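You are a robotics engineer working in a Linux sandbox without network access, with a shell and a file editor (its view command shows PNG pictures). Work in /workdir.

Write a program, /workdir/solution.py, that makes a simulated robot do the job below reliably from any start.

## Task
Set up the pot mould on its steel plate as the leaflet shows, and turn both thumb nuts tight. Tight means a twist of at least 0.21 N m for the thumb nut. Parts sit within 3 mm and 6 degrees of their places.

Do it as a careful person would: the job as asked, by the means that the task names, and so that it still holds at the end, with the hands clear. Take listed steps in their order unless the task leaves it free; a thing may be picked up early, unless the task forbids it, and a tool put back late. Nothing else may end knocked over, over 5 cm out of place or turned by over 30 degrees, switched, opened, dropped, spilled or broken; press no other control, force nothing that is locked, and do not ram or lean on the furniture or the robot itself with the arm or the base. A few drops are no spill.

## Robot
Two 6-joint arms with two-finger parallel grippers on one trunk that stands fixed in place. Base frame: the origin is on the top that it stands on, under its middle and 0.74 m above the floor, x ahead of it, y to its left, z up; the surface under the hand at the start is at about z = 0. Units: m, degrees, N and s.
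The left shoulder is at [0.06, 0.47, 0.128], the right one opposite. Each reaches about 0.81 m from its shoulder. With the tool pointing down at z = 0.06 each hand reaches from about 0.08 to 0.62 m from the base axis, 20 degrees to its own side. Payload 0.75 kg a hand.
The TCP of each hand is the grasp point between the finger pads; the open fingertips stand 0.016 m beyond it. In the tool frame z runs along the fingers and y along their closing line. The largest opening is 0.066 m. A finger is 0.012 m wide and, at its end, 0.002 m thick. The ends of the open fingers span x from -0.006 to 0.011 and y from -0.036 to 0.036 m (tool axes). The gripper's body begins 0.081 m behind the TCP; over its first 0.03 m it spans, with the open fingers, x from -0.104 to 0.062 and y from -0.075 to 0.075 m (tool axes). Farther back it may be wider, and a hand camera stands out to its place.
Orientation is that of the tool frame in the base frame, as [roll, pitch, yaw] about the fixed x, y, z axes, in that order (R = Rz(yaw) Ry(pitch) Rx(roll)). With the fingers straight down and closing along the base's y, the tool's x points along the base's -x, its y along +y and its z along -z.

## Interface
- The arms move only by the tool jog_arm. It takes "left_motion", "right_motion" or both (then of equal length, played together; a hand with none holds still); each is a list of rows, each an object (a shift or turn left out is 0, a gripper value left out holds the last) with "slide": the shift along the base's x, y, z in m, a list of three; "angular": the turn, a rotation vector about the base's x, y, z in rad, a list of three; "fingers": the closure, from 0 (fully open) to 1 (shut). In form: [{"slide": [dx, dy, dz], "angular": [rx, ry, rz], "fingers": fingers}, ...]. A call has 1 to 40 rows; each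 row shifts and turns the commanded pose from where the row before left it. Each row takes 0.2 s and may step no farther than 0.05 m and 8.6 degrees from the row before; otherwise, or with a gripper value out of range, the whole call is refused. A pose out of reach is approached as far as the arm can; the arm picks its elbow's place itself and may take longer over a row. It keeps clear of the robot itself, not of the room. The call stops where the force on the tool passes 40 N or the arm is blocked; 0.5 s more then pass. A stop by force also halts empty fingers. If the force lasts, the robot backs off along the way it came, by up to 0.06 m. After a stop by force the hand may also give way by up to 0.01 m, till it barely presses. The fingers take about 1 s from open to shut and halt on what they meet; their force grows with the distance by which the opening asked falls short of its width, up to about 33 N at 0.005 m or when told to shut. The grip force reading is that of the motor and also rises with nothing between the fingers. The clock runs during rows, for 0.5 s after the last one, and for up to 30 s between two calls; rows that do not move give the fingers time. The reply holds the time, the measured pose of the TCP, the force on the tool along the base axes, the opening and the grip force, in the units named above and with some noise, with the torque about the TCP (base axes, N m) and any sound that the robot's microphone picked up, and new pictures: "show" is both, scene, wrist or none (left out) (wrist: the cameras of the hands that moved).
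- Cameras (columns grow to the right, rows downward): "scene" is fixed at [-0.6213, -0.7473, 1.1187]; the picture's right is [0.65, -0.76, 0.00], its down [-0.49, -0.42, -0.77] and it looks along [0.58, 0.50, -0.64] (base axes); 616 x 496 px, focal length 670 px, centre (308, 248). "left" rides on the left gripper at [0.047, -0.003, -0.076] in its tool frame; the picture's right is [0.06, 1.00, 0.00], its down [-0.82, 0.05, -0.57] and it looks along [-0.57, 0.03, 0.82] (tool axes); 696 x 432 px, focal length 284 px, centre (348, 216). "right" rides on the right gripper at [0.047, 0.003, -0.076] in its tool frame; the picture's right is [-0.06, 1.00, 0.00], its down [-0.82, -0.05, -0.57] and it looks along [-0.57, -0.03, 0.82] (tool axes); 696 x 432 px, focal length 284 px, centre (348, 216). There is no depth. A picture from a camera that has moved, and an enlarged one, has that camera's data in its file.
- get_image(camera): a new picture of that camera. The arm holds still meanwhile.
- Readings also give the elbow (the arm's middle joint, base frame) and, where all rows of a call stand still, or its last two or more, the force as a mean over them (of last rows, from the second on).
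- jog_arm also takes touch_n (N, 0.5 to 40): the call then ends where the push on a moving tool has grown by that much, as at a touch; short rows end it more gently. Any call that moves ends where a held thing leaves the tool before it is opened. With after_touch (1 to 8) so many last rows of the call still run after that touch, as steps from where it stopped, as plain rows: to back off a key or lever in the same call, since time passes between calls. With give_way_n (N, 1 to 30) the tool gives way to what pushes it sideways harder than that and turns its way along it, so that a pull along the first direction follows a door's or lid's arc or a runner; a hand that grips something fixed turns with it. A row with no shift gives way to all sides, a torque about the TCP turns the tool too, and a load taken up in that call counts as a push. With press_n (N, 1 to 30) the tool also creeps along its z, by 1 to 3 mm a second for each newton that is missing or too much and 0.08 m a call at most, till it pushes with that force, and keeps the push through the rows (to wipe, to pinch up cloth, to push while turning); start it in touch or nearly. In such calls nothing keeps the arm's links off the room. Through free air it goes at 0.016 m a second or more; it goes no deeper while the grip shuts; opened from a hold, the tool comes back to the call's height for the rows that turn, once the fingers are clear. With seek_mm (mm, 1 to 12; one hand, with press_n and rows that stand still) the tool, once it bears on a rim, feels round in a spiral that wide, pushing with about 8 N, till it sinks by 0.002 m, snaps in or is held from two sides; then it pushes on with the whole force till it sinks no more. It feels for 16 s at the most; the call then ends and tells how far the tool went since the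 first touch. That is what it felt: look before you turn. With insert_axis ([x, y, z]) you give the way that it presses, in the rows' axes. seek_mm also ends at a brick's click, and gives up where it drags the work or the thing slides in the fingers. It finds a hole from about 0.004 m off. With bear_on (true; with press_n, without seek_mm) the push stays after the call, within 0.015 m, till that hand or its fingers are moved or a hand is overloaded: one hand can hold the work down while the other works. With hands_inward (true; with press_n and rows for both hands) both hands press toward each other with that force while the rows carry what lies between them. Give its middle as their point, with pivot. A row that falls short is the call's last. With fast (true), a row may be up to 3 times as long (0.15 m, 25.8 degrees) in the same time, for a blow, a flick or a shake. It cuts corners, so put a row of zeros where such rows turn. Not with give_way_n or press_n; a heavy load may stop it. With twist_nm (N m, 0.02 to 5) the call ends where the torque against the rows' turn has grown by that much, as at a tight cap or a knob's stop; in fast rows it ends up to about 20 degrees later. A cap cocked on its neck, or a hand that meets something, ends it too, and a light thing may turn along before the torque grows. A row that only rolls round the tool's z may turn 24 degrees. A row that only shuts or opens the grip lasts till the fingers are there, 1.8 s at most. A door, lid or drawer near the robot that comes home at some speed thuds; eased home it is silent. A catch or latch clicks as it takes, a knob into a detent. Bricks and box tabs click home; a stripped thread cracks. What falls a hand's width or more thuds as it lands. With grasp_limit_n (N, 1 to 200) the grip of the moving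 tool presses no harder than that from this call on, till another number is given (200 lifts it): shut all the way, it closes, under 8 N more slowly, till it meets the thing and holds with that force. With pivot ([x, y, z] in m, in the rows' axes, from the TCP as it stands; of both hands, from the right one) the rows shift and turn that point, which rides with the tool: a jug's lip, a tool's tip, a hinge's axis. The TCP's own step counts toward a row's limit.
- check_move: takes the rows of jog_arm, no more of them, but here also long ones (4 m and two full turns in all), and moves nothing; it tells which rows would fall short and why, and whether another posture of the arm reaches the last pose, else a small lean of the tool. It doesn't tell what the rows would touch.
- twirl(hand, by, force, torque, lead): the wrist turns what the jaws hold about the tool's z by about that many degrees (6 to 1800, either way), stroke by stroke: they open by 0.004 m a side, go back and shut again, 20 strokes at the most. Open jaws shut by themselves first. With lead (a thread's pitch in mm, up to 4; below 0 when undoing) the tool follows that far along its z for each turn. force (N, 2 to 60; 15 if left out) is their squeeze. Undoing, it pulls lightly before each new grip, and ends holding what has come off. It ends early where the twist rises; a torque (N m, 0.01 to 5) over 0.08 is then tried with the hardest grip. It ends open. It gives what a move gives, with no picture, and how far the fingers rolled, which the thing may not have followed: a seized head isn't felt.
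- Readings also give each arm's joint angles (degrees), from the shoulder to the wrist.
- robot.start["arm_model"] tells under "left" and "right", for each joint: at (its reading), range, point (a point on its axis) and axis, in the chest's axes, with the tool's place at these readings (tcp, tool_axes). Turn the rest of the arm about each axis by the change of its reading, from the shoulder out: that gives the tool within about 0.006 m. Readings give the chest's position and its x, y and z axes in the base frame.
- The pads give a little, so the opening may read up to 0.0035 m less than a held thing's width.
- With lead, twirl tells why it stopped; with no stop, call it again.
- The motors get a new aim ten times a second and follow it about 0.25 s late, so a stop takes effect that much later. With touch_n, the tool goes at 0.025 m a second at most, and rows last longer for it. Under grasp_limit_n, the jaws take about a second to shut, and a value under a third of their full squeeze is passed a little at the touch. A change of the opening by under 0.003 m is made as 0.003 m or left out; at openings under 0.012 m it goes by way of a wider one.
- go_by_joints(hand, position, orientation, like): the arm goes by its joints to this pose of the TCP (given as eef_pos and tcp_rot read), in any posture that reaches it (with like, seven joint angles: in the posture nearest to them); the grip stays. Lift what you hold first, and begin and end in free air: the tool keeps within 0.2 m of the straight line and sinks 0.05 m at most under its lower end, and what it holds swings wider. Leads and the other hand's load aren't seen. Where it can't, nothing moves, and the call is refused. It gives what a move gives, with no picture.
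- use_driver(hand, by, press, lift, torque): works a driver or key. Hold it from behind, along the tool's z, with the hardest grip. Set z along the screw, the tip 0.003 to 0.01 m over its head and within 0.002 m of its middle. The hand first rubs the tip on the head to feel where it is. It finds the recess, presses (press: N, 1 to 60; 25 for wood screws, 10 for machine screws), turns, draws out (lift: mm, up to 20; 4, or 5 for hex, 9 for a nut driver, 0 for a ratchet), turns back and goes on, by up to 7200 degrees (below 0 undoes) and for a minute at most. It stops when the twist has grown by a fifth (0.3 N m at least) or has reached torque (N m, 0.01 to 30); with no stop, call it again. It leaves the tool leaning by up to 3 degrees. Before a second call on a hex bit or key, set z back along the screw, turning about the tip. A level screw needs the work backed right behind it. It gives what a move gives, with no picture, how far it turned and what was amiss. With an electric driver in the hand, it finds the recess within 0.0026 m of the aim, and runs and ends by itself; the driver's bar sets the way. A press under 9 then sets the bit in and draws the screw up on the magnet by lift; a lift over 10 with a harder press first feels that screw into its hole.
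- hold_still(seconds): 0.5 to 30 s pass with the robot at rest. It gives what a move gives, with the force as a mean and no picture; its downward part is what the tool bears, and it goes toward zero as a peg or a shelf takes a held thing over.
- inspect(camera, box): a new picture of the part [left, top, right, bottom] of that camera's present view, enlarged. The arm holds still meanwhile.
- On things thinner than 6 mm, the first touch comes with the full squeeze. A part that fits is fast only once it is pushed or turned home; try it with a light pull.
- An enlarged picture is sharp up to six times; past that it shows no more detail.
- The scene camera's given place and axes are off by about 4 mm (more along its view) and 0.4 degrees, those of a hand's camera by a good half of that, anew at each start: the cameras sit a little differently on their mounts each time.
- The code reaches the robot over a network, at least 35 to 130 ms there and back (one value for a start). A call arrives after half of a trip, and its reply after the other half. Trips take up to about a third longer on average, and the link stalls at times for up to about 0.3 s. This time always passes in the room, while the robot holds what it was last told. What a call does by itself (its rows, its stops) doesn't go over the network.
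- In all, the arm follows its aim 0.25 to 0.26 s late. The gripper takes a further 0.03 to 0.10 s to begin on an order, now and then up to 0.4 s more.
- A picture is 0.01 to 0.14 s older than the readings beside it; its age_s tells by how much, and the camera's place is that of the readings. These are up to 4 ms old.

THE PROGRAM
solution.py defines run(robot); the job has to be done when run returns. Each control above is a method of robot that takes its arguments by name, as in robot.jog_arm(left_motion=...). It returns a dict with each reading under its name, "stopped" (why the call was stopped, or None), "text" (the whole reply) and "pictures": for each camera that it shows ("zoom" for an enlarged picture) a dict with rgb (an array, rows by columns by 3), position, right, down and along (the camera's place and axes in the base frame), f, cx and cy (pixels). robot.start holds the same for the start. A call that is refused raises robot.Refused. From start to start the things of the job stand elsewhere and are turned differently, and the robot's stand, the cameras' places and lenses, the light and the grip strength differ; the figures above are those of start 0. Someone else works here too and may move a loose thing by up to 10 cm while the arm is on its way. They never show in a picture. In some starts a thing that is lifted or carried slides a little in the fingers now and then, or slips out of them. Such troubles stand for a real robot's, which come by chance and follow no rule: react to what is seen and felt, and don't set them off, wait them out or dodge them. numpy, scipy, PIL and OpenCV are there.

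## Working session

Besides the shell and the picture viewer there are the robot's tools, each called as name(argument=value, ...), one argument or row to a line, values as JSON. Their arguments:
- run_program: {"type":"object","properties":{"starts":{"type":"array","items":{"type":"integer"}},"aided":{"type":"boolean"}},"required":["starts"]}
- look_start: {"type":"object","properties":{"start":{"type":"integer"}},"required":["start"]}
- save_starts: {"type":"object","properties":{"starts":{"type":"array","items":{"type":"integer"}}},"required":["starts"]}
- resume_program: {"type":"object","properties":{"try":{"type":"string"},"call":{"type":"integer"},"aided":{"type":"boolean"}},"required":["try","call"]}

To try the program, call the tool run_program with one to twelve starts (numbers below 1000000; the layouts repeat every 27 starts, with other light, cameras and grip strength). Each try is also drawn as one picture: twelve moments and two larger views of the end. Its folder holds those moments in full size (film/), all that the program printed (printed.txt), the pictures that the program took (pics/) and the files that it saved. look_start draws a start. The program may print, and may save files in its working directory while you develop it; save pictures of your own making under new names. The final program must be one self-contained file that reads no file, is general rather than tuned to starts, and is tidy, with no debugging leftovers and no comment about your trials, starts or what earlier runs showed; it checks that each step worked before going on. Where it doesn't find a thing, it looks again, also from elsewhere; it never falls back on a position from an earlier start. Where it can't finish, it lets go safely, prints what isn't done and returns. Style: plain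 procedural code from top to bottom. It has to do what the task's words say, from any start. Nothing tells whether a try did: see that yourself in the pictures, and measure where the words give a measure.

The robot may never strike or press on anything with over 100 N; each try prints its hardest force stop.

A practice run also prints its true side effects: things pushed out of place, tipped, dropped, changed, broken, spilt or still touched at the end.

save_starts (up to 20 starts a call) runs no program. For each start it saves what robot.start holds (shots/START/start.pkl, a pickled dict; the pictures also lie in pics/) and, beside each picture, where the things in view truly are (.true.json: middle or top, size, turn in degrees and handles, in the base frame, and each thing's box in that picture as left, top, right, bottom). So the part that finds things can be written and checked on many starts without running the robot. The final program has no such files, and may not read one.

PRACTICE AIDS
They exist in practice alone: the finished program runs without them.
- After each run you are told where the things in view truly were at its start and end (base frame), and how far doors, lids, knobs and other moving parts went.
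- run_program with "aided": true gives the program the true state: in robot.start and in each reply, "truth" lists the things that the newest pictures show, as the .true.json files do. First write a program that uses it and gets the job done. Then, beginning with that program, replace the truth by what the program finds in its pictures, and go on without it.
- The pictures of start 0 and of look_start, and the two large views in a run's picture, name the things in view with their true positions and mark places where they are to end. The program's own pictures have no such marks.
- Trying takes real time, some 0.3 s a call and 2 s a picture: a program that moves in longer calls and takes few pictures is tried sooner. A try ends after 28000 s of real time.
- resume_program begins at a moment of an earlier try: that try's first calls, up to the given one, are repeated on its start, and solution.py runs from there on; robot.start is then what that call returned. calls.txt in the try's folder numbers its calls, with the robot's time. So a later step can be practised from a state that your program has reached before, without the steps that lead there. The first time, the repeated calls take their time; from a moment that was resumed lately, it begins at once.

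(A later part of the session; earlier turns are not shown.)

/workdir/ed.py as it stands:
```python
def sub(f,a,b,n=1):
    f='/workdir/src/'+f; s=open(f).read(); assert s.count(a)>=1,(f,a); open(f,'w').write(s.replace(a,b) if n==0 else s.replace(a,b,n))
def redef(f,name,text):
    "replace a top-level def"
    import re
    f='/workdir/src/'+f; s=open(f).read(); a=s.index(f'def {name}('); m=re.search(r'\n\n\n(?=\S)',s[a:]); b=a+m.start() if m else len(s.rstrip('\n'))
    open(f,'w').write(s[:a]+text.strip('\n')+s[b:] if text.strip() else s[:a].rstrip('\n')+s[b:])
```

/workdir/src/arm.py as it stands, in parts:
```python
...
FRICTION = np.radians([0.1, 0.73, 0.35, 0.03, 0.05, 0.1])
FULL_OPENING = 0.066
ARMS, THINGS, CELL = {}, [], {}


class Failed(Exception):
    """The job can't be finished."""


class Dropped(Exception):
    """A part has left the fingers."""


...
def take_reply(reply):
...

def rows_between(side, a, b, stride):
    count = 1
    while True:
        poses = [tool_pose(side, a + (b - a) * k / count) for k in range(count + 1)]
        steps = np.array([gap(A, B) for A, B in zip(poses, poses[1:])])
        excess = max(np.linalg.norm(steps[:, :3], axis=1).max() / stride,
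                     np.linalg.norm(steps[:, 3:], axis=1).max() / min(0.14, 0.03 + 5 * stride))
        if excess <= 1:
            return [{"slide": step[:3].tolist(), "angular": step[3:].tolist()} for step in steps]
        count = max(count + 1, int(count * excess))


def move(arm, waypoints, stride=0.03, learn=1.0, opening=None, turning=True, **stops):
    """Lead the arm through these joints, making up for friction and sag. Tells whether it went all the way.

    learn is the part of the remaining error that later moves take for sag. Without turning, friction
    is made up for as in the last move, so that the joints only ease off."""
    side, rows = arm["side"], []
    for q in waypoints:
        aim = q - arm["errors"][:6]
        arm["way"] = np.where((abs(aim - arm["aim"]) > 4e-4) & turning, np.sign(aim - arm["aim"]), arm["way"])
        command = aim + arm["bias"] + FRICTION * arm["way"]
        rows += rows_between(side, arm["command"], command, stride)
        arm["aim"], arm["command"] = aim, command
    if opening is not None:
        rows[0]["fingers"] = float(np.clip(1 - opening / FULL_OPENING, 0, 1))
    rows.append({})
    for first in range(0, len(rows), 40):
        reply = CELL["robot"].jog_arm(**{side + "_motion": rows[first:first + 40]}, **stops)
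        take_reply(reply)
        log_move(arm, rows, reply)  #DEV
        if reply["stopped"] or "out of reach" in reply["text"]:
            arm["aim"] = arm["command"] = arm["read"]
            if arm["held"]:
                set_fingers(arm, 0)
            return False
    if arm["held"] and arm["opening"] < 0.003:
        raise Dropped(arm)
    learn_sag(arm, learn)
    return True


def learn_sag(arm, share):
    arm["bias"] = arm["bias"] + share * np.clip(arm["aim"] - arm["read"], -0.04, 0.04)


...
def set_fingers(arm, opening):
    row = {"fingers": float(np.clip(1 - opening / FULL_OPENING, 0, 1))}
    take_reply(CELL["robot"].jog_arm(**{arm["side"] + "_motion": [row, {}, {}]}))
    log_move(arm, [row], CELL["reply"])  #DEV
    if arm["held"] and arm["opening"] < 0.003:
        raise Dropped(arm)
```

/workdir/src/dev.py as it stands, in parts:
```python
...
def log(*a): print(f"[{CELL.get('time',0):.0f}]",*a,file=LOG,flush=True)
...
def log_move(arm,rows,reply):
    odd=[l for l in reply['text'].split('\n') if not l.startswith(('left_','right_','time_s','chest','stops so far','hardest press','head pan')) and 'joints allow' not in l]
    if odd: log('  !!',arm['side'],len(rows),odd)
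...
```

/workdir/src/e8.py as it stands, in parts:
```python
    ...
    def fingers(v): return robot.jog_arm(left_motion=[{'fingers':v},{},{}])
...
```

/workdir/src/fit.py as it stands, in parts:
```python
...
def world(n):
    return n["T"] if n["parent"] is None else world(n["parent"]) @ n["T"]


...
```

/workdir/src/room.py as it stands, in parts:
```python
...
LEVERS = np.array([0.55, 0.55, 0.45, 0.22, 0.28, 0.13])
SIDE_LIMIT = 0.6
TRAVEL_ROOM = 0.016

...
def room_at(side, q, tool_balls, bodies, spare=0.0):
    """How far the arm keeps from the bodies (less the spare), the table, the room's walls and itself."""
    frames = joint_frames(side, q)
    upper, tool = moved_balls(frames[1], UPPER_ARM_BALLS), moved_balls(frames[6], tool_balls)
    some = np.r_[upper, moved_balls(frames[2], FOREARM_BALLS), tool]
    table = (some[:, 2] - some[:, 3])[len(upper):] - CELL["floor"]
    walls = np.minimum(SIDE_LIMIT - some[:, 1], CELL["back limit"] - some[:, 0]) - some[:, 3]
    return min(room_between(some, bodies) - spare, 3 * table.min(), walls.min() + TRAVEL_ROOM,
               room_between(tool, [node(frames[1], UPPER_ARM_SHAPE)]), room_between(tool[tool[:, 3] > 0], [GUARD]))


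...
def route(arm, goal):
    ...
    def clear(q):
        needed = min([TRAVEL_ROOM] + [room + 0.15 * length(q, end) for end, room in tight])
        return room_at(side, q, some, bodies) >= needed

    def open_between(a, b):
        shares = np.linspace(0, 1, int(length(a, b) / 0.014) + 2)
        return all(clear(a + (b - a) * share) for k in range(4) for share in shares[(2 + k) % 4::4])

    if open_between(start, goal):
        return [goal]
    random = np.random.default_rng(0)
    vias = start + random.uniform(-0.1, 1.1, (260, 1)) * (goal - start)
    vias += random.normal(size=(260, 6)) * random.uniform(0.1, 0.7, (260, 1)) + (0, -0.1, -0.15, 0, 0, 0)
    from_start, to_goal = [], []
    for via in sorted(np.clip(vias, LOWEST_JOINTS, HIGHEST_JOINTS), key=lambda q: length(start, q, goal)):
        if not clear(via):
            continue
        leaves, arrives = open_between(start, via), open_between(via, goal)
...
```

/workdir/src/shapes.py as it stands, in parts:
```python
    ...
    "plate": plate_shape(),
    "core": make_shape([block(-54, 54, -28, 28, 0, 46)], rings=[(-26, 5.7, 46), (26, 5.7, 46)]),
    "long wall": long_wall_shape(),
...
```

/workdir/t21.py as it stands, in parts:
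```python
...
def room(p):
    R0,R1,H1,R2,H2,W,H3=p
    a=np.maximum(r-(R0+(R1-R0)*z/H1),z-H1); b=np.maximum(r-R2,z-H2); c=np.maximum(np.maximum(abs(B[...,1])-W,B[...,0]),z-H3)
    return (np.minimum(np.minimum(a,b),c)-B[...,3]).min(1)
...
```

```bash
cd /workdir; cat src/find.py src/survey.py src/dev.py; cat t10.py
```

```text
# ---------------------------------------------------------------- finding things by colour and outline
# A colour is log(red / green), log(blue / green) and log(green), each less that of the table.

COLOURS = {
    "table": ((-0.03, -0.05, -0.15), (0.03, 0.05, 0.15)),
    "leaflet": ((-0.17, 0.07, -1.3), (-0.01, 0.32, 0.8)),
    "plate": ((-0.18, 0.17, -0.7), (-0.07, 0.33, -0.15)),
    "collar": ((0.33, -0.16, -1.7), (0.95, 0.25, -0.35)),
    "core": ((0.17, -0.6, -1.3), (0.65, -0.12, 0.05)),
    "end wall": ((-0.8, 0.31, -1.3), (-0.14, 0.9, 0.15)),
    "bar": ((0.095, -0.27, -1.5), (0.3, 0.07, -0.33)),
    "holder": ((0.05, -0.24, -1.0), (0.18, -0.08, 0.14)),
    "long wall": ((-0.14, 0.07, -0.22), (-0.02, 0.26, 0.5)),
    "pin": ((-0.06, -1.4, -0.7), (0.2, -0.35, 0.45)),
    "nut": ((-0.16, -0.03, -1.7), (0.05, 0.31, -0.5)),
}
RANDOM = np.random.default_rng(1)


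def points_at(view, pixels, height):
    """Where the rays through these pixels come down to this height, or are 3 m long."""
    T = world(view["camera"])
    rays = np.c_[(pixels - view["centre"]) / view["f"], np.ones(len(pixels))] @ T[:3, :3].T
    return T[:3, 3] + rays * np.minimum((T[2, 3] - height) / np.maximum(-rays[:, 2], 1e-6), 3)[:, None]


def ground_in(view):
    """Where the rays through every fourth pixel meet the table's plane."""
    columns, rows = view["size"] // 4
    return points_at(view, (np.mgrid[:columns, :rows].T.reshape(-1, 2) + 0.5) * view["size"] / (columns, rows) - 0.5, 0)


def full_mask(view, coarse, margin=0):
    mask = cv2.resize(np.uint8(coarse).reshape(view["size"][::-1] // 4), tuple(view["size"]), interpolation=cv2.INTER_NEAREST)
    return cv2.dilate(mask, np.ones((2 * margin + 1,) * 2, np.uint8)) > 0


def covered_by(view, bodies, margin):
    """The mask of the pixels that show these bodies, or lie within the margin of them."""
    return full_mask(view, hidden(world(view["camera"])[:3, 3], ground_in(view), bodies), margin)


def within_cell(points):
    return (points[:, 0] > -0.25) & (points[:, 0] < CELL["back limit"]) & (abs(points[:, 1]) < SIDE_LIMIT)


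def colours_in(view):
    """Each pixel's colour, in thousandths, against that of the table nearby."""
    if "colours" not in view:
        red, green, blue = cv2.split(np.log(cv2.GaussianBlur(np.float32(view["rgb"]), (0, 0), 0.8) + 12))
        colour, ground = cv2.merge([red - green, blue - green, green]), ground_in(view)
        view["screened"], view["table"] = covered_by(view, view["robot"], 4), full_mask(view, within_cell(ground))
        small, usable = colour[::4, ::4], (view["table"] & ~view["screened"])[::4, ::4]
        warm = small[usable & (abs(small - (0.13, -0.3, 5.1)) < (0.12, 0.2, 0.9)).all(2)]
        warm = warm[warm[:, 1] <= np.percentile(warm[:, 1], 70)] if len(warm) > 50 else [(0.13, -0.3, 5.1)]
        table = np.median(warm, 0)
        for tolerance, blur in (((0.045, 0.075, 0.6), 25), ((0.035, 0.06, 0.3), 9)):
            wood = np.float32((abs(small - table) < tolerance).all(2) & usable)[..., None]
            share = cv2.GaussianBlur(wood, (0, 0), blur)[..., None]
            table = (cv2.GaussianBlur(small * wood, (0, 0), blur) + 0.01 * table) / (share + 0.01)
        view["colours"] = np.int16(1000 * (colour - cv2.resize(np.float32(table), tuple(view["size"]))))
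    return view["colours"]


def has_colour(view, kind):
    low, high = (tuple(int(1000 * value) for value in corner) for corner in COLOURS[kind])
    return (cv2.inRange(colours_in(view), low, high) > 0) & ~view["screened"]


def colour_fit(view, kind):
    """For each pixel 1 if it has this kind's colour, -1 if it has the table's, and else a little under 0."""
    own, table = has_colour(view, kind), has_colour(view, "table")
    return np.float32(1.15) * own - np.float32(0.85) * (table & ~own) - np.float32(0.15) * ~view["screened"]


def colour_map(view, thing, on_others):
    """The colour's fit where no other thing accounts for it. With on_others the thing may lie on those of other colours."""
    match, others = colour_fit(view, thing["kind"]), standing(thing)[1:]
    alike = [other for other in others if not on_others or other["kind"] in ("leaflet", thing["kind"])]
    match = np.where(covered_by(view, others, 1), np.maximum(match, 0), match) if on_others else match
    return match * (view["table"] & ~covered_by(view, alike, 2))


def colour_scores(views, maps, shape, poses):
    """For each pose the area of the thing's colour that it covers, less a share of that round it, and its area in view."""
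    scores, areas = np.zeros(len(poses)), np.zeros(len(poses))
    skin, faces, count = shape["skin"], shape["faces"], len(shape["skin"])
    points = np.float32(np.c_[np.r_[skin, skin + 0.5 * (skin - skin.mean(0))], np.ones(2 * count)].T)
    for view, match in zip(views, maps):
        seen = inv(world(view["camera"]))[:3] @ poses
        eyes = -(seen[:, None, :, 3] @ seen[:, :, :3])[:, 0]
        facing = np.maximum(eyes @ faces.T - (faces * skin).sum(1), 0) / np.linalg.norm(eyes - skin.mean(0), axis=1)[:, None]
        x, y, z = (np.float32(seen[:, k]) @ points for k in range(3))
        scale, (cx, cy) = np.float32(view["f"]) / np.maximum(z, 1e-3), np.float32(view["centre"])
        values = cv2.remap(match, cx + x * scale, cy + y * scale, cv2.INTER_LINEAR)
        scores += (facing * (values[:, :count] - 0.7 * np.maximum(values[:, count:], 0))).sum(1)
        areas += (facing * (values[:, :count] != 0)).sum(1)
    return scores / 0.7, areas


def on_table(poses, shape):
    """The poses, raised or lowered till the shape touches the table."""
    poses[:, 2, 3] = -(poses[:, 2, :3] @ shape["corners"].T).min(1)
    return poses


def likely_poses(views, maps, thing, fallen):
    """A few poses in which the thing best covers patches of its colour: upright on the table, or fallen anyhow."""
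    shape, seeds = thing["shape"], []
    middle = shape["skin"].mean(0)
    rests = np.array(resting_turns() if fallen else [pose()])
    for view, match in zip(views, maps):
        pixels = np.argwhere(match > 0.3)[:, ::-1]
        count = min(8 * len(pixels), (9000 if fallen else 6000) // len(views))
        if count:
            poses = rests[RANDOM.integers(len(rests), size=count)]
            poses[:, :3, :3] = turn(np.outer(RANDOM.uniform(0, 2 * np.pi, count), (0, 0, 1))) @ poses[:, :3, :3]
            offsets = (on_table(poses, shape)[:, :3, :3] @ RANDOM.choice(shape["skin"], count)[..., None])[..., 0]
            poses[:, 2, 3] += fallen * RANDOM.choice([0, 0, 0.016, 0.04, 0.07], count)
            centres = points_at(view, pixels[RANDOM.integers(len(pixels), size=count)], poses[:, 2, 3] + offsets[:, 2])
            poses[:, :3, 3] = centres - offsets
            seeds.append(poses)
    if not seeds:
        return []
    seeds = np.concatenate(seeds)
    best = []
    for T in seeds[np.argsort(-colour_scores(views, maps, shape, seeds)[0])][:600]:
        apart = [np.linalg.norm(carry(T, middle) - carry(other, middle)) > 0.8 * shape["radius"] for other in best]
        if len(best) < 12 and apart.count(False) < (4 if fallen else 2):
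            best.append(T)
    best = np.array(best)
    for scale in 0.72 ** np.arange(11):
        sigma = scale * np.r_[0.3 * shape["radius"] * np.array([1, 1, 0.5 * fallen]), 0.25 * fallen, 0.25 * fallen, 0.3]
        d = RANDOM.normal(size=(len(best), 60, 6)) * sigma * RANDOM.integers(2, size=(len(best), 60, 6))
        d[:, 0] = 0
        poses, d = np.repeat(best, 60, 0), d.reshape(-1, 6)
        centres = poses[:, :3, :3] @ middle + poses[:, :3, 3] + d[:, :3]
        poses[:, :3, :3] = turn(d[:, 3:]) @ poses[:, :3, :3]
        poses[:, :3, 3] = centres - poses[:, :3, :3] @ middle
        poses[:, 2, 3] = np.maximum(poses[:, 2, 3], on_table(poses.copy(), shape)[:, 2, 3])
        scores = colour_scores(views, maps, shape, poses)[0].reshape(len(best), 60)
        best = poses[np.arange(len(best)) * 60 + scores.argmax(1)]
    scores, areas = colour_scores(views, maps, shape, best)
    log("   likely", thing["kind"], (scores * 1e4).round(1), (scores / (areas + 1e-9)).round(2))  #DEV
    return [best[k] for k in np.argsort(-scores) if scores[k] > max(0.12 * areas[k], 0.25 * scores.max(), 1e-5)]


def resting_turns():
    return [spin("x", angle) for angle in (0, 90, 180, 270)] + [spin("y", angle) for angle in (90, 270)]


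def look_alikes(thing):
    """The poses in which the thing shows about the same patch of colour as in its own."""
    kind, T = thing["kind"], thing["T"]
    middle, upright = thing["shape"]["skin"].mean(0), lean_of(T) < 2
    if kind == "pin" and not upright:
        head = carry(T, middle)
        return [pose(head) @ spin("z", yaw) @ spin("y", lean) @ pose(-middle) for yaw in range(0, 360, 12) for lean in (85, 0)[:1 + (yaw == 0)]]
    turns = [pose()]
    if kind == "long wall":
        turns += [spin("z", 180)]
    if kind == "nut":
        turns += [spin("z", 15), spin("z", 30)]
    if kind not in ("collar", "bar", "pin") and not upright:
        turns += [spin("x", 180) @ other for other in turns]
    middle = middle * (0, 0, 1)
    return [T @ pose(middle) @ other @ pose(-middle) for other in turns]


def fit_thing(views, thing, reach, tilts=False, loose=False):
    """Fit the thing's outline from about reach mm off. Gives the share of it that was matched and the number of points.

    With tilts it needn't stand flat on the table; with loose the cameras may be some degrees off."""
    bodies, views = standing()[1:], [dict(view, camera=node(world(view["camera"]))) for view in views]
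    turns = ranged(1, 1 / 3) * min(12, np.degrees(reach * MM / thing["shape"]["radius"]))
    search_near(views, thing, ranged(reach, min(reach / 4, 4)), turns, bodies)
    doubt = spread((reach, reach, 4 if tilts else 0.1), (6 if tilts else 0.05,) * 2 + (5,))
    free = [(thing, thing["T"], doubt)] + [(view["camera"], view["camera"]["T"], spread(4, 1)) for view in views if loose]
    _, share, count = fit(views, [thing], bodies, free, [r for r in (12, 8, 5, 3, 2, 1.3) if r <= 0.7 * reach + 1])
    return share[0], count[0]


def find(thing, views, fallen=False, roughly=False):
    """Look for the thing in these views and note its pose. Roughly, the cameras may be some degrees off."""
    thing["T"], shape = None, thing["shape"]
    maps = [colour_map(view, thing, fallen) for view in views]
    best, tried = (0, 0, None), []
    for guess in likely_poses(views, maps, thing, fallen):
        if any(np.linalg.norm(gap(guess, other) * (1, 1, 1, 0.03, 0.03, 0.03)) < 0.004 for other in tried) or len(tried) > 5:
            continue
        tried.append(guess)
        sizes = [colour_scores([view], [match], shape, guess[None])[1][0] * view["f"] / np.linalg.norm(gap(world(view["camera"]), guess)[:3])
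                 for view, match in zip(views, maps)]
        near = [views[k] for k in np.argsort(sizes)[-4:]]
        thing["T"] = guess
        for thing["T"] in look_alikes(thing):
            share, count = fit_thing(near, thing, max(6, 60 * shape["radius"] * (1 + roughly)), fallen, True)
            score, area = colour_scores(views, maps, shape, thing["T"][None])
            log("    try", thing["kind"], fmt(gap(pose(), thing["T"])), round(share, 2), count, (score / (area + 1e-9)).round(2))  #DEV
            if share > 0.44 + 12 / (count + 25) and score[0] > 0.05 * area[0] and share ** 4 * count > best[0]:
                best = share ** 4 * count, share, thing["T"]
        if best[1] > 0.7 and not fallen:
            break
    thing["T"] = best[2]
    return thing["T"] is not None


def find_leaflet(leaflet, views):
    """Look for the leaflet, which stands facing the robot: first for its printed face, then for its outline and ruled lines."""
    face = np.array([on_board(x, up) for x in np.linspace(-190, 190, 12) for up in np.linspace(20, 280, 7)]) * MM
    beside = np.array([on_board(x, up) for x in (-245, 245) for up in np.linspace(40, 280, 7)]
                      + [on_board(x, up) for x in np.linspace(-190, 190, 12) for up in (-25, 330)]) * MM
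    grid = pose_grid(flat(0.55, 0, -90), (0.55, 0, 0), ranged(300, 15), ranged(450, 15), [0], [0], [0], ranged(12, 12))
    scores = np.zeros(len(grid))
    for view in views:
        paper = np.float32(has_colour(view, "leaflet"))
        printed = cv2.blur(np.float32(edge_field(view, 2).max(0) > 128), (15, 15))
        match = np.minimum(cv2.blur(paper, (15, 15)) / 0.3, printed / 0.25).clip(0, 1) - 0.5
        match = cv2.copyMakeBorder((match * ~view["screened"])[1:-1, 1:-1], 1, 1, 1, 1, cv2.BORDER_CONSTANT)
        scores += sample(match, project(view, carry_all(grid, face))[0]).mean(1)
        scores -= sample(np.maximum(match, 0), project(view, carry_all(grid, beside))[0]).mean(1)
    best, tried = (0, None), []
    for T in grid[np.argsort(-scores)[:60]]:
        if len(tried) < 3 and all(np.linalg.norm(gap(T, other)[:3]) > 0.04 for other in tried):
            tried.append(T)
            leaflet["T"] = T
            share, count = fit_thing(views, leaflet, 32, loose=True)
            log("    leaflet", fmt(gap(pose(), T)), fmt(gap(pose(), leaflet["T"])), round(share, 2), count)  #DEV
            if share > max(0.5, best[0]) and count > 150:
                best = share, leaflet["T"]
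    leaflet["T"] = best[1]
    return best[1] is not None
# ---------------------------------------------------------------- getting to know the table

KINDS = ("plate", "leaflet", "collar", "core", "end wall", "end wall", "bar", "holder", "long wall", "long wall",
         "pin", "pin", "nut", "nut")
TABLE = np.array([(x, y, z) for x in (-0.15, 0.65) for y in (-0.45, 0.55) for z in (0, 0.1)])
OVER_ALL, OVER_PARTS = 0.28, 0.12
LOOKOUTS = ((45, 90), (45, -90), (45, 0), (10, 0), (85, 0), (80, 90), (15, -90), (105, -60), (60, 45))


def first_look():
    """Find the plate and the leaflet with the hands high over everything. Gives the views."""
    plate, leaflet = THINGS[:2]
    views = []
    for arm in ARMS.values():
        drawn_in = np.where([0, 1, 1, 0, 1, 0], raised(arm, 0), arm["q"])
        move(arm, eased(arm["q"], drawn_in))
    for inward in (40, 65, 15, 85):
        arrived = [arm for arm in ARMS.values() if travel(arm, raised(arm, inward))]
        scene, shots = snapshot(snap("scene", TABLE)), [snap(arm["side"]) for arm in arrived]
        for arm, shot in zip(arrived, shots):
            fit_mount(arm, [shot])
        for view in [scene] + [snapshot(shot) for shot in shots]:
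            if CELL["sightings"] or find(plate, [view], roughly=view is not scene):
                views += [view for arm, shot in zip(arrived, shots) for view in sight_plate(arm, shot, 9)]
            if CELL["sightings"]:
                break
        views.append(scene)
        if CELL["sightings"] and find_leaflet(leaflet, views):
            CELL["back limit"], CELL["floor"] = corners_of(leaflet)[:, 0].max(), OVER_PARTS
            return views
    raise Failed("the plate and the leaflet can't be made out")


def align_scene():
    """Find how the scene camera really stands from the plate and the leaflet in its view."""
    plate, leaflet, camera = *THINGS[:2], CELL["lenses"]["scene"]["camera"]
    view, given, place = snap("scene", corners_of(plate, leaflet)), camera["T"], leaflet["T"]
    angles, bodies = ranged(1.2, 0.15), all_bodies()[1:]
    grid = pose_grid(pose(), given[:3, 3], [0], [0], [0], angles, angles, angles[::2])
    camera["T"] = inv(grid[edge_scores(view, plate, bodies, grid @ plate["T"], 2, 150)[0].argmax()]) @ given
    free = [(camera, given, spread(6, 0.5)), (leaflet, place, spread((4, 4, 0.1), (0.05, 0.05, 1)))]
    _, share, count = fit([view], [plate, leaflet], bodies, free, [8, 5, 3, 2])
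    log("scene", fmt(gap(given, camera["T"])), share.round(2), count)  #DEV
    keep(view, [plate, leaflet], "scene")  #DEV
    if share[0] < 0.65 or count[0] < 100:
        camera["T"], leaflet["T"] = given, place


def look_round(inward, roll):
    """Views of the table by both hands, from high up."""
    arrived = [arm for arm in ARMS.values() if travel(arm, raised(arm, inward, roll=roll), FULL_OPENING)]
    return [snapshot(snap(arm["side"])) for arm in arrived]


def survey(least=1):
    """Find the things whose places aren't known, from at least so many lookouts and from more if it takes them."""
    CELL["floor"], views = OVER_PARTS, []
    for count, (inward, roll) in enumerate(LOOKOUTS, 1):
        views += look_round(inward, roll)
        if count == 1 and least > 1:
            align_scene()
        if count % 3 == 1:
            views.append(snapshot(snap("scene", TABLE)))
        for thing in THINGS if count >= least else ():
            if thing["T"] is None and find(thing, views):
                log("SURVEY", count, thing["kind"], fmt(gap(pose(), thing["T"])))  #DEV
        if all(thing["T"] is not None for thing in THINGS):
            CELL["floor"] = 0.0
            return
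    raise Failed("not found: " + ", ".join(thing["kind"] for thing in THINGS if thing["T"] is None))


def all_in_place(arm):
    """Whether the loose things in the hand's view still stand where they did. The places of others are forgotten."""
    view, shifts = snapshot(snap(arm["side"])), ranged(16, 4)
    for thing in standing(*THINGS[:2])[1:]:
        if thing["parent"] is None:
            poses = pose_grid(thing["T"], np.zeros(3), shifts, shifts, [0], [0], [0], [0])
            scores, areas = colour_scores([view], [colour_map(view, thing, True)], thing["shape"], poses)
            if areas.min() > 0 and (scores / areas).max() < -0.4:
                log("MOVED", thing["kind"], (scores / areas).max(), areas.mean() * 1e4)  #DEV
                keep(view, [thing], "moved")  #DEV
                thing["T"] = None
    return all(thing["T"] is not None for thing in THINGS)
import pickle, time
LOG=open('log.txt','w'); KEPT=[0]
def log(*a): print(f"[{CELL.get('time',0):.0f}]",*a,file=LOG,flush=True)
def fmt(d): return ' '.join(f'{x:5.1f}' for x in d[:3]*1e3)+' /'+' '.join(f'{x:5.1f}' for x in np.degrees(d[3:]))
def log_move(arm,rows,reply):
    odd=[l for l in reply['text'].split('\n') if not l.startswith(('left_','right_','time_s','chest','stops so far','hardest press','head pan')) and 'joints allow' not in l]
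    if odd: log('  !!',arm['side'],len(rows),odd)
def keep(view,targets,tag):
    im=np.clip(view['rgb'],0,255).astype(np.uint8).copy(); bodies=all_bodies(); cols=((0,255,0),(255,0,255),(0,255,255),(255,255,0))
    for k,t in enumerate(targets):
        pts,tan=outline(view,t,bodies)
        if len(pts):
            for a in np.round(project(view,carry(world(t),pts))[0]).astype(int): im[a[1],a[0]]=cols[min(k,1)]
    KEPT[0]+=1; cv2.imwrite(f'k{KEPT[0]:03d}_{tag}.png',im[...,::-1]); LOG.write(f'k{KEPT[0]} ')
def spy(part,always=False):
    if part is None or 'truth' not in CELL['robot'].start or not(always or part['kind'] in SPY): return ''
    T=CELL['robot'].get_image(camera='scene')['truth']; m=middle_of(part)
    t=min(T,key=lambda t:np.linalg.norm(np.array(t['centre'])-m)+(0 if part['kind'].split()[0] in t['name'] else 1))
    return f"TRUE {t['name']} {t['centre']} yaw {t['yaw']} tilt {t['tilt']} {t['foot_top_z']}"
SPY=()

class Counting:
    def __init__(s,r,n=0): s.r=r; s.n=n; s.start=r.start; s.Refused=r.Refused
    def __getattr__(s,name):
        def call(**k):
            s.n+=1; return getattr(s.r,name)(**k)
        return call
def checkpoint():
    n=CELL['robot'].n; log('CK',n)
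    cell={k:v for k,v in CELL.items() if k not in('robot','reply')}
    cell['lenses']={k:{a:b for a,b in v.items() if not isinstance(a,tuple) and a not in('rgb','tone')} for k,v in CELL['lenses'].items()}
    pickle.dump((ARMS,THINGS,cell),open(f'ck{n}.pkl','wb'))
_run=run
RESUME=None
def run(robot):
    t0=time.time()
    try:
        if RESUME is None: _run(Counting(robot))
        else:
            a,t,c=pickle.load(open(f'/workdir/{RESUME[0]}/ck{RESUME[1]}.pkl','rb'))
            ARMS.update(a); THINGS[:]=t; CELL.update(c); CELL['robot']=Counting(robot,RESUME[1])
            for x in THINGS: x['shape']=SHAPES[x['kind']]
            try: assemble()
            except Failed as e: print('Not done:',e); log('FAILED',e)
    finally:
        log('END real',round(time.time()-t0),'cpu',round(time.process_time()))
import dv; dv.use('shapes','kin','arm','room','plan','see','find')
from dv import *
import time
dv.log=print
KIND={'mould plate':'plate','mould core':'core','clamp bar':'bar','drain pin':'pin','thumb nut':'nut','pin holder':'holder'}
def setup(s):
    st=pickle.load(open(f'shots/{s}/start.pkl','rb')); THINGS.clear(); CELL['fixtures']=node(pose(),FIXTURES); CELL['floor']=0
    for h in('left','right'): ARMS[h]=new_arm(h,st)
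    for t in json.load(open(f'shots/{s}/pics/000_scene.true.json'))['things']:
        k=KIND.get(t['name'],t['name']); T=flat(*t['centre'][:2],t['yaw'])
        if k=='long wall': T=T@pose((0,.002,0))
        THINGS.append(dict(node(T,SHAPES[k]),kind=k))
        if k=='leaflet': CELL['back limit']=t['centre'][0]+.0965
    return st
def seats(k):
    if k=='core': return [[flat(0,0,y,.01) for y in(0,180)]]
    if k=='long wall': return [[spin('z',y)@flat(0,-.0465,0,.01) for y in(0,180)]]*2
    if k=='end wall': return [[flat(x,0,y,.01) for x in(-.066,.066) for y in(90,270)]]*2
    if k=='collar': return [[flat(0,0,y,.039) for y in(0,180)]]
    if k=='bar': return [[flat(0,0,y,.072) for y in(0,180)]]
    if k=='pin': return [[flat(x,0,y,.041) for x in(-.026,.026) for y in range(0,360,30)]]*2
    if k=='nut': return [[flat(x,0,y,.086) for x in(-.108,.108) for y in range(0,360,45)]]*2
if __name__=='__main__':
  for s in map(int,sys.argv[1:]):
    setup(s); plate=[t for t in THINGS if t['kind']=='plate'][0]; out=[]; t0=time.time()
    for k in('core','long wall','end wall','collar','bar','pin','nut'):
        todo=[t for t in THINGS if t['kind']==k]; S=[plate['T']@x for x in seats(k)[0]]
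        while todo:
            P=[(plan_move(t,S),i) for i,t in enumerate(todo)]; P=[p for p in P if p[0]]
            if not P: out.append(k+':NONE'); break
            p,i=min(P,key=lambda x:x[0]['cost']); t=todo[i]
            out.append(f"{k[:2]}{'' if p['seated'] else '~'}:{p['side'][0]}{180-lean_of(p['T']):.0f}/{p['cost']:.1f}"+(f"@{abs(carry(p['T'],PAD)[0]*1e3):.0f}" if abs(carry(p['T'],PAD)[0])>.02 else '')); t['T']=p['end']
            if p['seated']: todo.pop(i); S=[x for x in S if np.linalg.norm(x[:3,3]-p['end'][:3,3])>.01]
            if len(out)>20: break
    print(s,f'{time.time()-t0:.0f}s',' '.join(out),flush=True)
```

```bash
cd /workdir; cat t26.py; cat lg.sh; cat dv.py; grep -l DROP runs/*/log.txt; grep -h DROP runs/*/log.txt | head -20
```

```text
import pickle,sys,glob,re
exec(open('solution.py').read().replace("LOG=open('log.txt','w')","LOG=sys.stdout"))
def load(run,n=None):
    n=n or max(int(re.search(r'ck(\d+)',f).group(1)) for f in glob.glob(f'runs/{run}/ck*.pkl'))
    a,t,c=pickle.load(open(f'runs/{run}/ck{n}.pkl','rb')); ARMS.update(a); THINGS[:]=t; CELL.update(c)
    for x in THINGS: x['shape']=SHAPES[x['kind']]
#!/bin/bash
# lg.sh run [pattern]
d=$(ls -d /workdir/runs/$(printf %03d $1)_*${3}); for x in $d; do echo "== $x"; grep -E "${2:-PLAN|RESULT|short|!!|SURVEY|no route}" $x/log.txt | cut -c1-${W:-170}; done
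"offline helpers"
import pickle, glob, json, os, sys
from PIL import Image
def use(*names):
    for n in names: exec(compile(open(f'/workdir/src/{n}.py').read(),f'src/{n}.py','exec'),globals())
def loadpic(f):
    p=json.load(open(f[:-4]+'.json')); p['rgb']=np.array(Image.open(f).convert('RGB')); return p
def draw(view,targets,bodies,scale=1,cols=((0,255,0),(255,0,255),(0,255,255),(255,255,0),(255,0,0))):
    im=cv2.resize(np.clip(view['rgb'],0,255).astype(np.uint8),None,fx=scale,fy=scale,interpolation=cv2.INTER_CUBIC)
    for k,t in enumerate(targets):
        pts,tan=outline(view,t,bodies)
        if not len(pts): continue
        u=project(view,carry(world(t),pts))[0]
        for a in np.round((u+0.5)*scale-0.5).astype(int): cv2.circle(im,tuple(int(x) for x in a),1 if scale>1 else 0,cols[k%len(cols)],-1)
    return im
def montage(ims,n,out='/workdir/v/a.png'):
    h=max(i.shape[0] for i in ims); w=max(i.shape[1] for i in ims)
    W=np.zeros((h*((len(ims)+n-1)//n),w*n,3),np.uint8)
    for i,im in enumerate(ims): W[h*(i//n):h*(i//n)+im.shape[0],w*(i%n):w*(i%n)+im.shape[1]]=im
    Image.fromarray(W).save(out)
def unproj(view,u,z):
    T=world(view['camera']); d=T[:3,:3]@np.r_[(np.array(u)-view['centre'])/view['f'],1]
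    return T[:3,3]+d*(z-T[2,3])/d[2]
def fmt(d): return ' '.join(f'{x:6.2f}' for x in np.r_[d[:3]*1e3,np.degrees(d[3:])])
use('head','geom','fit')
def loadrun(d):
    "records with their pictures attached"
    R=pickle.load(open(d+'/rec.pkl','rb')); fs=sorted(glob.glob(d+'/pics/*.png')); nums=sorted({os.path.basename(f)[:3] for f in fs}); k=0
    for tag,r,c in R:
        if r.get('pictures'):
            for cam,p in r['pictures'].items(): p['file']=f'{d}/pics/{nums[k]}_{cam}.png'; p['rgb']=np.array(Image.open(p['file']).convert('RGB'))
            k+=1
    return R
runs/024_start31/log.txt
runs/031_start33/log.txt
[861] DROP bar [0.13  0.043 0.053]
[892] DROP collar [ 0.406 -0.176  0.092]
[1237] DROP collar [ 0.303 -0.125  0.047]
```

```bash
cd /workdir; grep -c leant runs/*/log.txt | grep -v ':0'; grep -h leant runs/031_start47/log.txt | cut -c1-330 | head -5;  grep -h leant runs/031_start43/log.txt | cut -c1-330 | head -3; cat t27.py
```

```text
runs/030_start47/log.txt:6
runs/031_start33/log.txt:16
runs/031_start43/log.txt:1
runs/031_start47/log.txt:7
[920]   !! left 17 ['the left upper arm leant on something, up to 24 N']
k135 [922]   !! left 1 ['the left upper arm leant on something, up to 37 N']
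[923]   !! left 6 ['the left upper arm leant on something, up to 40 N', 'stopped in row 3 (left hand): the arm was blocked (upper arm on something outside); the commanded pose is now the measured one']
[924]   !! left 1 ['the left upper arm leant on something, up to 8 N']
[926]   !! left 3 ['the left upper arm leant on something, up to 22 N']
[680]   !! left 24 ['the left upper arm leant on something, up to 6 N']
exec(open('t26.py').read())
for run,n,xy in (('031_start47',467,(0.221,0.344)),('031_start43',384,(0.168,0.353))):
    load(run,n)
    part=min([t for t in THINGS if t['kind']=='pin'],key=lambda t:np.linalg.norm(world(t)[:2,3]-xy))
    plan=plan_move(part,seats_for('pin'))
    print(run,plan['side'],180-lean_of(plan['T']),'errors',np.degrees(ARMS['left']['errors'][:3]).round(1))
    for q in plan['up'][::-3]:
        f=joint_frames('left',q); b=moved_balls(f[1],UPPER_ARM_BALLS)
        k=(b[:,1]+b[:,3]).argmax()
        print(np.degrees(q).round(),'max y',(b[k]).round(3),(b[k,1]+b[k,3]).round(3))
```

```bash
cd /workdir; python3 - <<'P'
import re,glob,collections,numpy as np
D=collections.defaultdict(list)
for f in sorted(glob.glob('runs/031_*/log.txt')):
    s=f.split('start')[1].split('/')[0]
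    if s in('33','39','40'): continue
    for l in open(f):
        m=re.search(r'  work (core|long wall|end wall|collar|bar|pin|nut) .*? hand [^\[]*\[([^\]]*)\] \[([^\]]*)\] \[([^\]]*)\]',l)
        if m:
            sh=[float(x) for x in m.group(2).split()]; rest=[float(x) for x in m.group(3).split()]; c=[float(x) for x in m.group(4).split()]
            D[m.group(1)].append((max(sh),c[0]))
            if rest:
                D['plate'].append((rest[0],c[1]))
                if len(rest)>1: D['pooled'].append((np.dot(rest[1:],c[2:])/(sum(c[2:])+50),sum(c[2:])))
for k,v in D.items():
    v=np.array(v); print(k,len(v),'share',np.percentile(v[:,0],[0,2,10,50]).round(2),'count',np.percentile(v[:,1],[0,2,10,50]).round())
P
tail -n 12 runs/031_start40/log.txt | cut -c1-260
```

```text
core 30 share [0.59 0.78 0.94 0.96] count [459. 460. 465. 484.]
plate 481 share [0.45 0.59 0.7  0.91] count [ 87.  93. 116. 329.]
long wall 92 share [0.64 0.67 0.71 0.78] count [535. 629. 644. 880.]
pooled 451 share [0.55 0.6  0.64 0.74] count [ 131.  208.  587. 1559.]
end wall 82 share [0.61 0.67 0.75 0.8 ] count [266. 289. 313. 426.]
collar 26 share [0.7  0.7  0.73 0.89] count [212. 248. 322. 936.]
bar 31 share [0.9  0.91 0.93 0.97] count [420. 441. 493. 599.]
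pin 61 share [0.74 0.78 0.84 0.92] count [179. 187. 210. 335.]
nut 191 share [0.79 0.89 0.92 0.95] count [271. 297. 365. 463.]
k175 k176 k177 k178 [941]   held at   2.2  -0.6  -0.5 / -0.4   0.4  -0.8
[951]   work pin  -0.2  -0.8  -0.0 /  0.0   0.0   1.0 hand  -3.7  -0.4   0.8 /  0.4  -1.1   0.4 [0.65 0.67] [0.65 0.75 0.76 0.78 0.64 0.22 0.57 0.69 0.44] [ 314.  243.  355.  307.  129.  368.  800.  907. 1388.   90.] []
k179 k180 k181 k182 [951]   RESULT pin True True   0.2  -0.8  -0.0 /  0.0   0.0   1.0 TRUE drain pin [0.328, -0.077, 0.074] yaw -136.0 tilt 0 [0.044, 0.104]
[951] CK 560
[951] PLAN nut left seated tilt 0 cost 0.1 [ 0.379  0.119 -0.   ] [0.328 0.055 0.094]
[961]   look nut  -0.4  -0.4  -0.0 /  0.0   0.0  -0.5 hand  -0.0  -0.0   0.0 / -0.1  -0.0   0.0 [0.98 0.96 0.97] [120.]
k183 [968]    settle  -1.0  -0.3   0.4 /  0.0  -0.1  -0.3 miss 0.94
[969]   at grip True  -0.7   0.1  -0.5 /  0.0  -0.1  -0.4
[971]   gripped 0.0289  -0.6   0.2  -0.9 / -0.0  -0.1  -0.2
[975]   lifted 0.0289   1.1  -0.3  -7.8 /  0.6   0.5  -0.2
[978]   PLATE   3.5  -0.4   0.0 /  0.0   0.0  -0.6 [0.29 0.76 0.81 0.52 0.69 0.65 0.37 0.38 0.6  0.45]
[982] END real 873 cpu 156
```

```bash
cd /workdir; cp -r src src_bak4; cat ed.py; python3 - <<'P'
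from ed import *
# ---------------- arm.py
sub('arm.py','''class Failed(Exception):
    """The job can't be finished."""


class Dropped(Exception):
    """A part has left the fingers."""
''','''class Failed(Exception):
    """A step didn't work."""
''')
sub('arm.py','''FULL_OPENING = 0.066
''','''FULL_OPENING, SIDE_WALL = 0.066, 0.6
''')
sub('arm.py','''def rows_between(''','''def check_hold(arm):
    part = arm["held"]
    if part and arm["opening"] < 0.003:
        log("DROP", part["kind"], world(part)[:3, 3].round(3))  #DEV
        arm["held"] = None
        part.update(T=None, parent=None, fell=True)
        raise Failed(f"the {part['kind']} has slipped out of the fingers")


def rows_between(''')
redef('arm.py','move','''def move(arm, waypoints, stride=0.03, learn=1.0, opening=None, turning=True, **stops):
    """Lead the arm through these joints, making up for friction and sag. Tells whether it went all the way, freely.

    learn is the part of the remaining error that later moves take for sag. Without turning, friction
    is made up for as in the last move, so that the joints only ease off."""
    side, rows, free = arm["side"], [], True
    for q in waypoints:
        aim = q - arm["errors"][:6]
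        arm["way"] = np.where((abs(aim - arm["aim"]) > 4e-4) & turning, np.sign(aim - arm["aim"]), arm["way"])
        command = aim + arm["bias"] + FRICTION * arm["way"]
        rows += rows_between(side, arm["command"], command, stride)
        arm["aim"], arm["command"] = aim, command
    if opening is not None:
        rows[0]["fingers"] = float(np.clip(1 - opening / FULL_OPENING, 0, 1))
    rows.append({})
    for first in range(0, len(rows), 40):
        reply = CELL["robot"].jog_arm(**{side + "_motion": rows[first:first + 40]}, **stops)
        take_reply(reply)
        log_move(arm, rows, reply)  #DEV
        free = free and "leant on" not in reply["text"]
        if "left upper arm leant on" in reply["text"]:
            CELL["side limit"] = max(CELL["side limit"] - 0.008, SIDE_WALL - 0.05)
        if reply["stopped"] or "out of reach" in reply["text"]:
            arm["aim"] = arm["command"] = arm["read"]
            if arm["held"]:
                set_fingers(arm, 0)
            return False
    check_hold(arm)
    learn_sag(arm, learn * free)
    return free
''')
sub('arm.py','''    if arm["held"] and arm["opening"] < 0.003:
        raise Dropped(arm)''','''    check_hold(arm)''')
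# ---------------- room.py
sub('room.py','SIDE_LIMIT = 0.6\n','')
sub('room.py','np.minimum(SIDE_LIMIT - some[:, 1]','np.minimum(CELL["side limit"] - some[:, 1]')
sub('room.py','''    if open_between(start, goal):
        return [goal]''','''    if tight[1][1] < -0.003:
        return None
    if open_between(start, goal):
        return [goal]''')
sub('find.py','< SIDE_LIMIT)','< SIDE_WALL)')
# ---------------- shapes
sub('shapes.py','''rings=[(-26, 5.7, 46), (26, 5.7, 46)]),''','''rings=[(-26, 5.7, 46), (26, 5.7, 46), (-40, 4.4, 0), (40, 4.4, 0)]),''')
P
grep -n "SIDE_LIMIT\|Dropped" src/*.py | grep -v "src/e[0-9]"; cat src/e14.py
```

```text
def sub(f,a,b,n=1):
    f='/workdir/src/'+f; s=open(f).read(); assert s.count(a)>=1,(f,a); open(f,'w').write(s.replace(a,b) if n==0 else s.replace(a,b,n))
def redef(f,name,text):
    "replace a top-level def"
    import re
    f='/workdir/src/'+f; s=open(f).read(); a=s.index(f'def {name}('); m=re.search(r'\n\n\n(?=\S)',s[a:]); b=a+m.start() if m else len(s.rstrip('\n'))
    open(f,'w').write(s[:a]+text.strip('\n')+s[b:] if text.strip() else s[:a].rstrip('\n')+s[b:])
src/job.py:414:        except Dropped as drop:
def assemble():
    part=[t for t in THINGS if t["kind"]=="collar"][0]; part.pop("barred",None); part["T"]=flat(0.357,-0.320,135)
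    R=CELL["robot"]; arm=ARMS["right"]
    def tilt():
        T=R.get_image(camera='right')['truth']; t=[t for t in T if 'collar' in t['name']]
        return t[0]['tilt'] if t else None
    configs=[((0,-73),90,0,0.3,24),((0,-73),90,0,2.5,24),((0,-73),90,0,5,24),((0,-73),90,8,0.3,24),((0,-73),90,-8,0.3,24),((0,-70),270,0,0.3,24),((0,-70),90,0,0.3,24),
             ((0,-68.65),0,0,2,31.9),((82.65,25),90,0,2,7.9),((24,-56.65),0,0,2,7.9)]
    for xy,heading,tl,c,w in configs:
        G=pose(np.r_[xy,10]*MM)@spin("z",heading)@spin("y",tl)@spin("x",180)@pose(-PAD)
        G=lifted(G,c*MM-carry(G,[(-0.0015,0,0.016),(0.009,0,0.016)])[:,2].min())
        lo,hi=4,22; out=[]
        for k in range(4):
            lim=(lo+hi)/2
            goal=world(part)@G
            if reachable("right",lifted(goal,0.08)) is None: G=G@pose(PAD)@spin("z",180)@pose(-PAD); goal=world(part)@G
            reach(arm,reachable("right",lifted(goal,0.08)),FULL_OPENING); look_at_part(arm,part); goal=world(part)@G
            set_fingers(arm,(w+14)*MM)
            slide(arm,lifted(goal,0.028),learn=1.0); settle(arm,lifted(goal,0.018),TIPS,gauge(goal,1.2,0.7)); dip(arm,goal)
            z=gap(goal,arm["hand"]["T"])[2]
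            take_reply(R.jog_arm(right_motion=[{"fingers":1.0},{},{},{},{},{}],grasp_limit_n=lim)); f=CELL["reply"]["right_grasp_force"]
            slide(arm,lifted(goal,0.035),0.006); R.hold_still(seconds=2); t=tilt(); out.append((round(lim,1),f,t,round(z*1e3,1)))
            slide(arm,goal,0.006); take_reply(R.jog_arm(right_motion=[{"fingers":1-(w+14)/66},{},{}],grasp_limit_n=200)); slide(arm,lifted(goal,0.08))
            if t is not None and t<3: hi=lim
            else: lo=lim
        log("EXP",xy,heading,tl,c,out)
```

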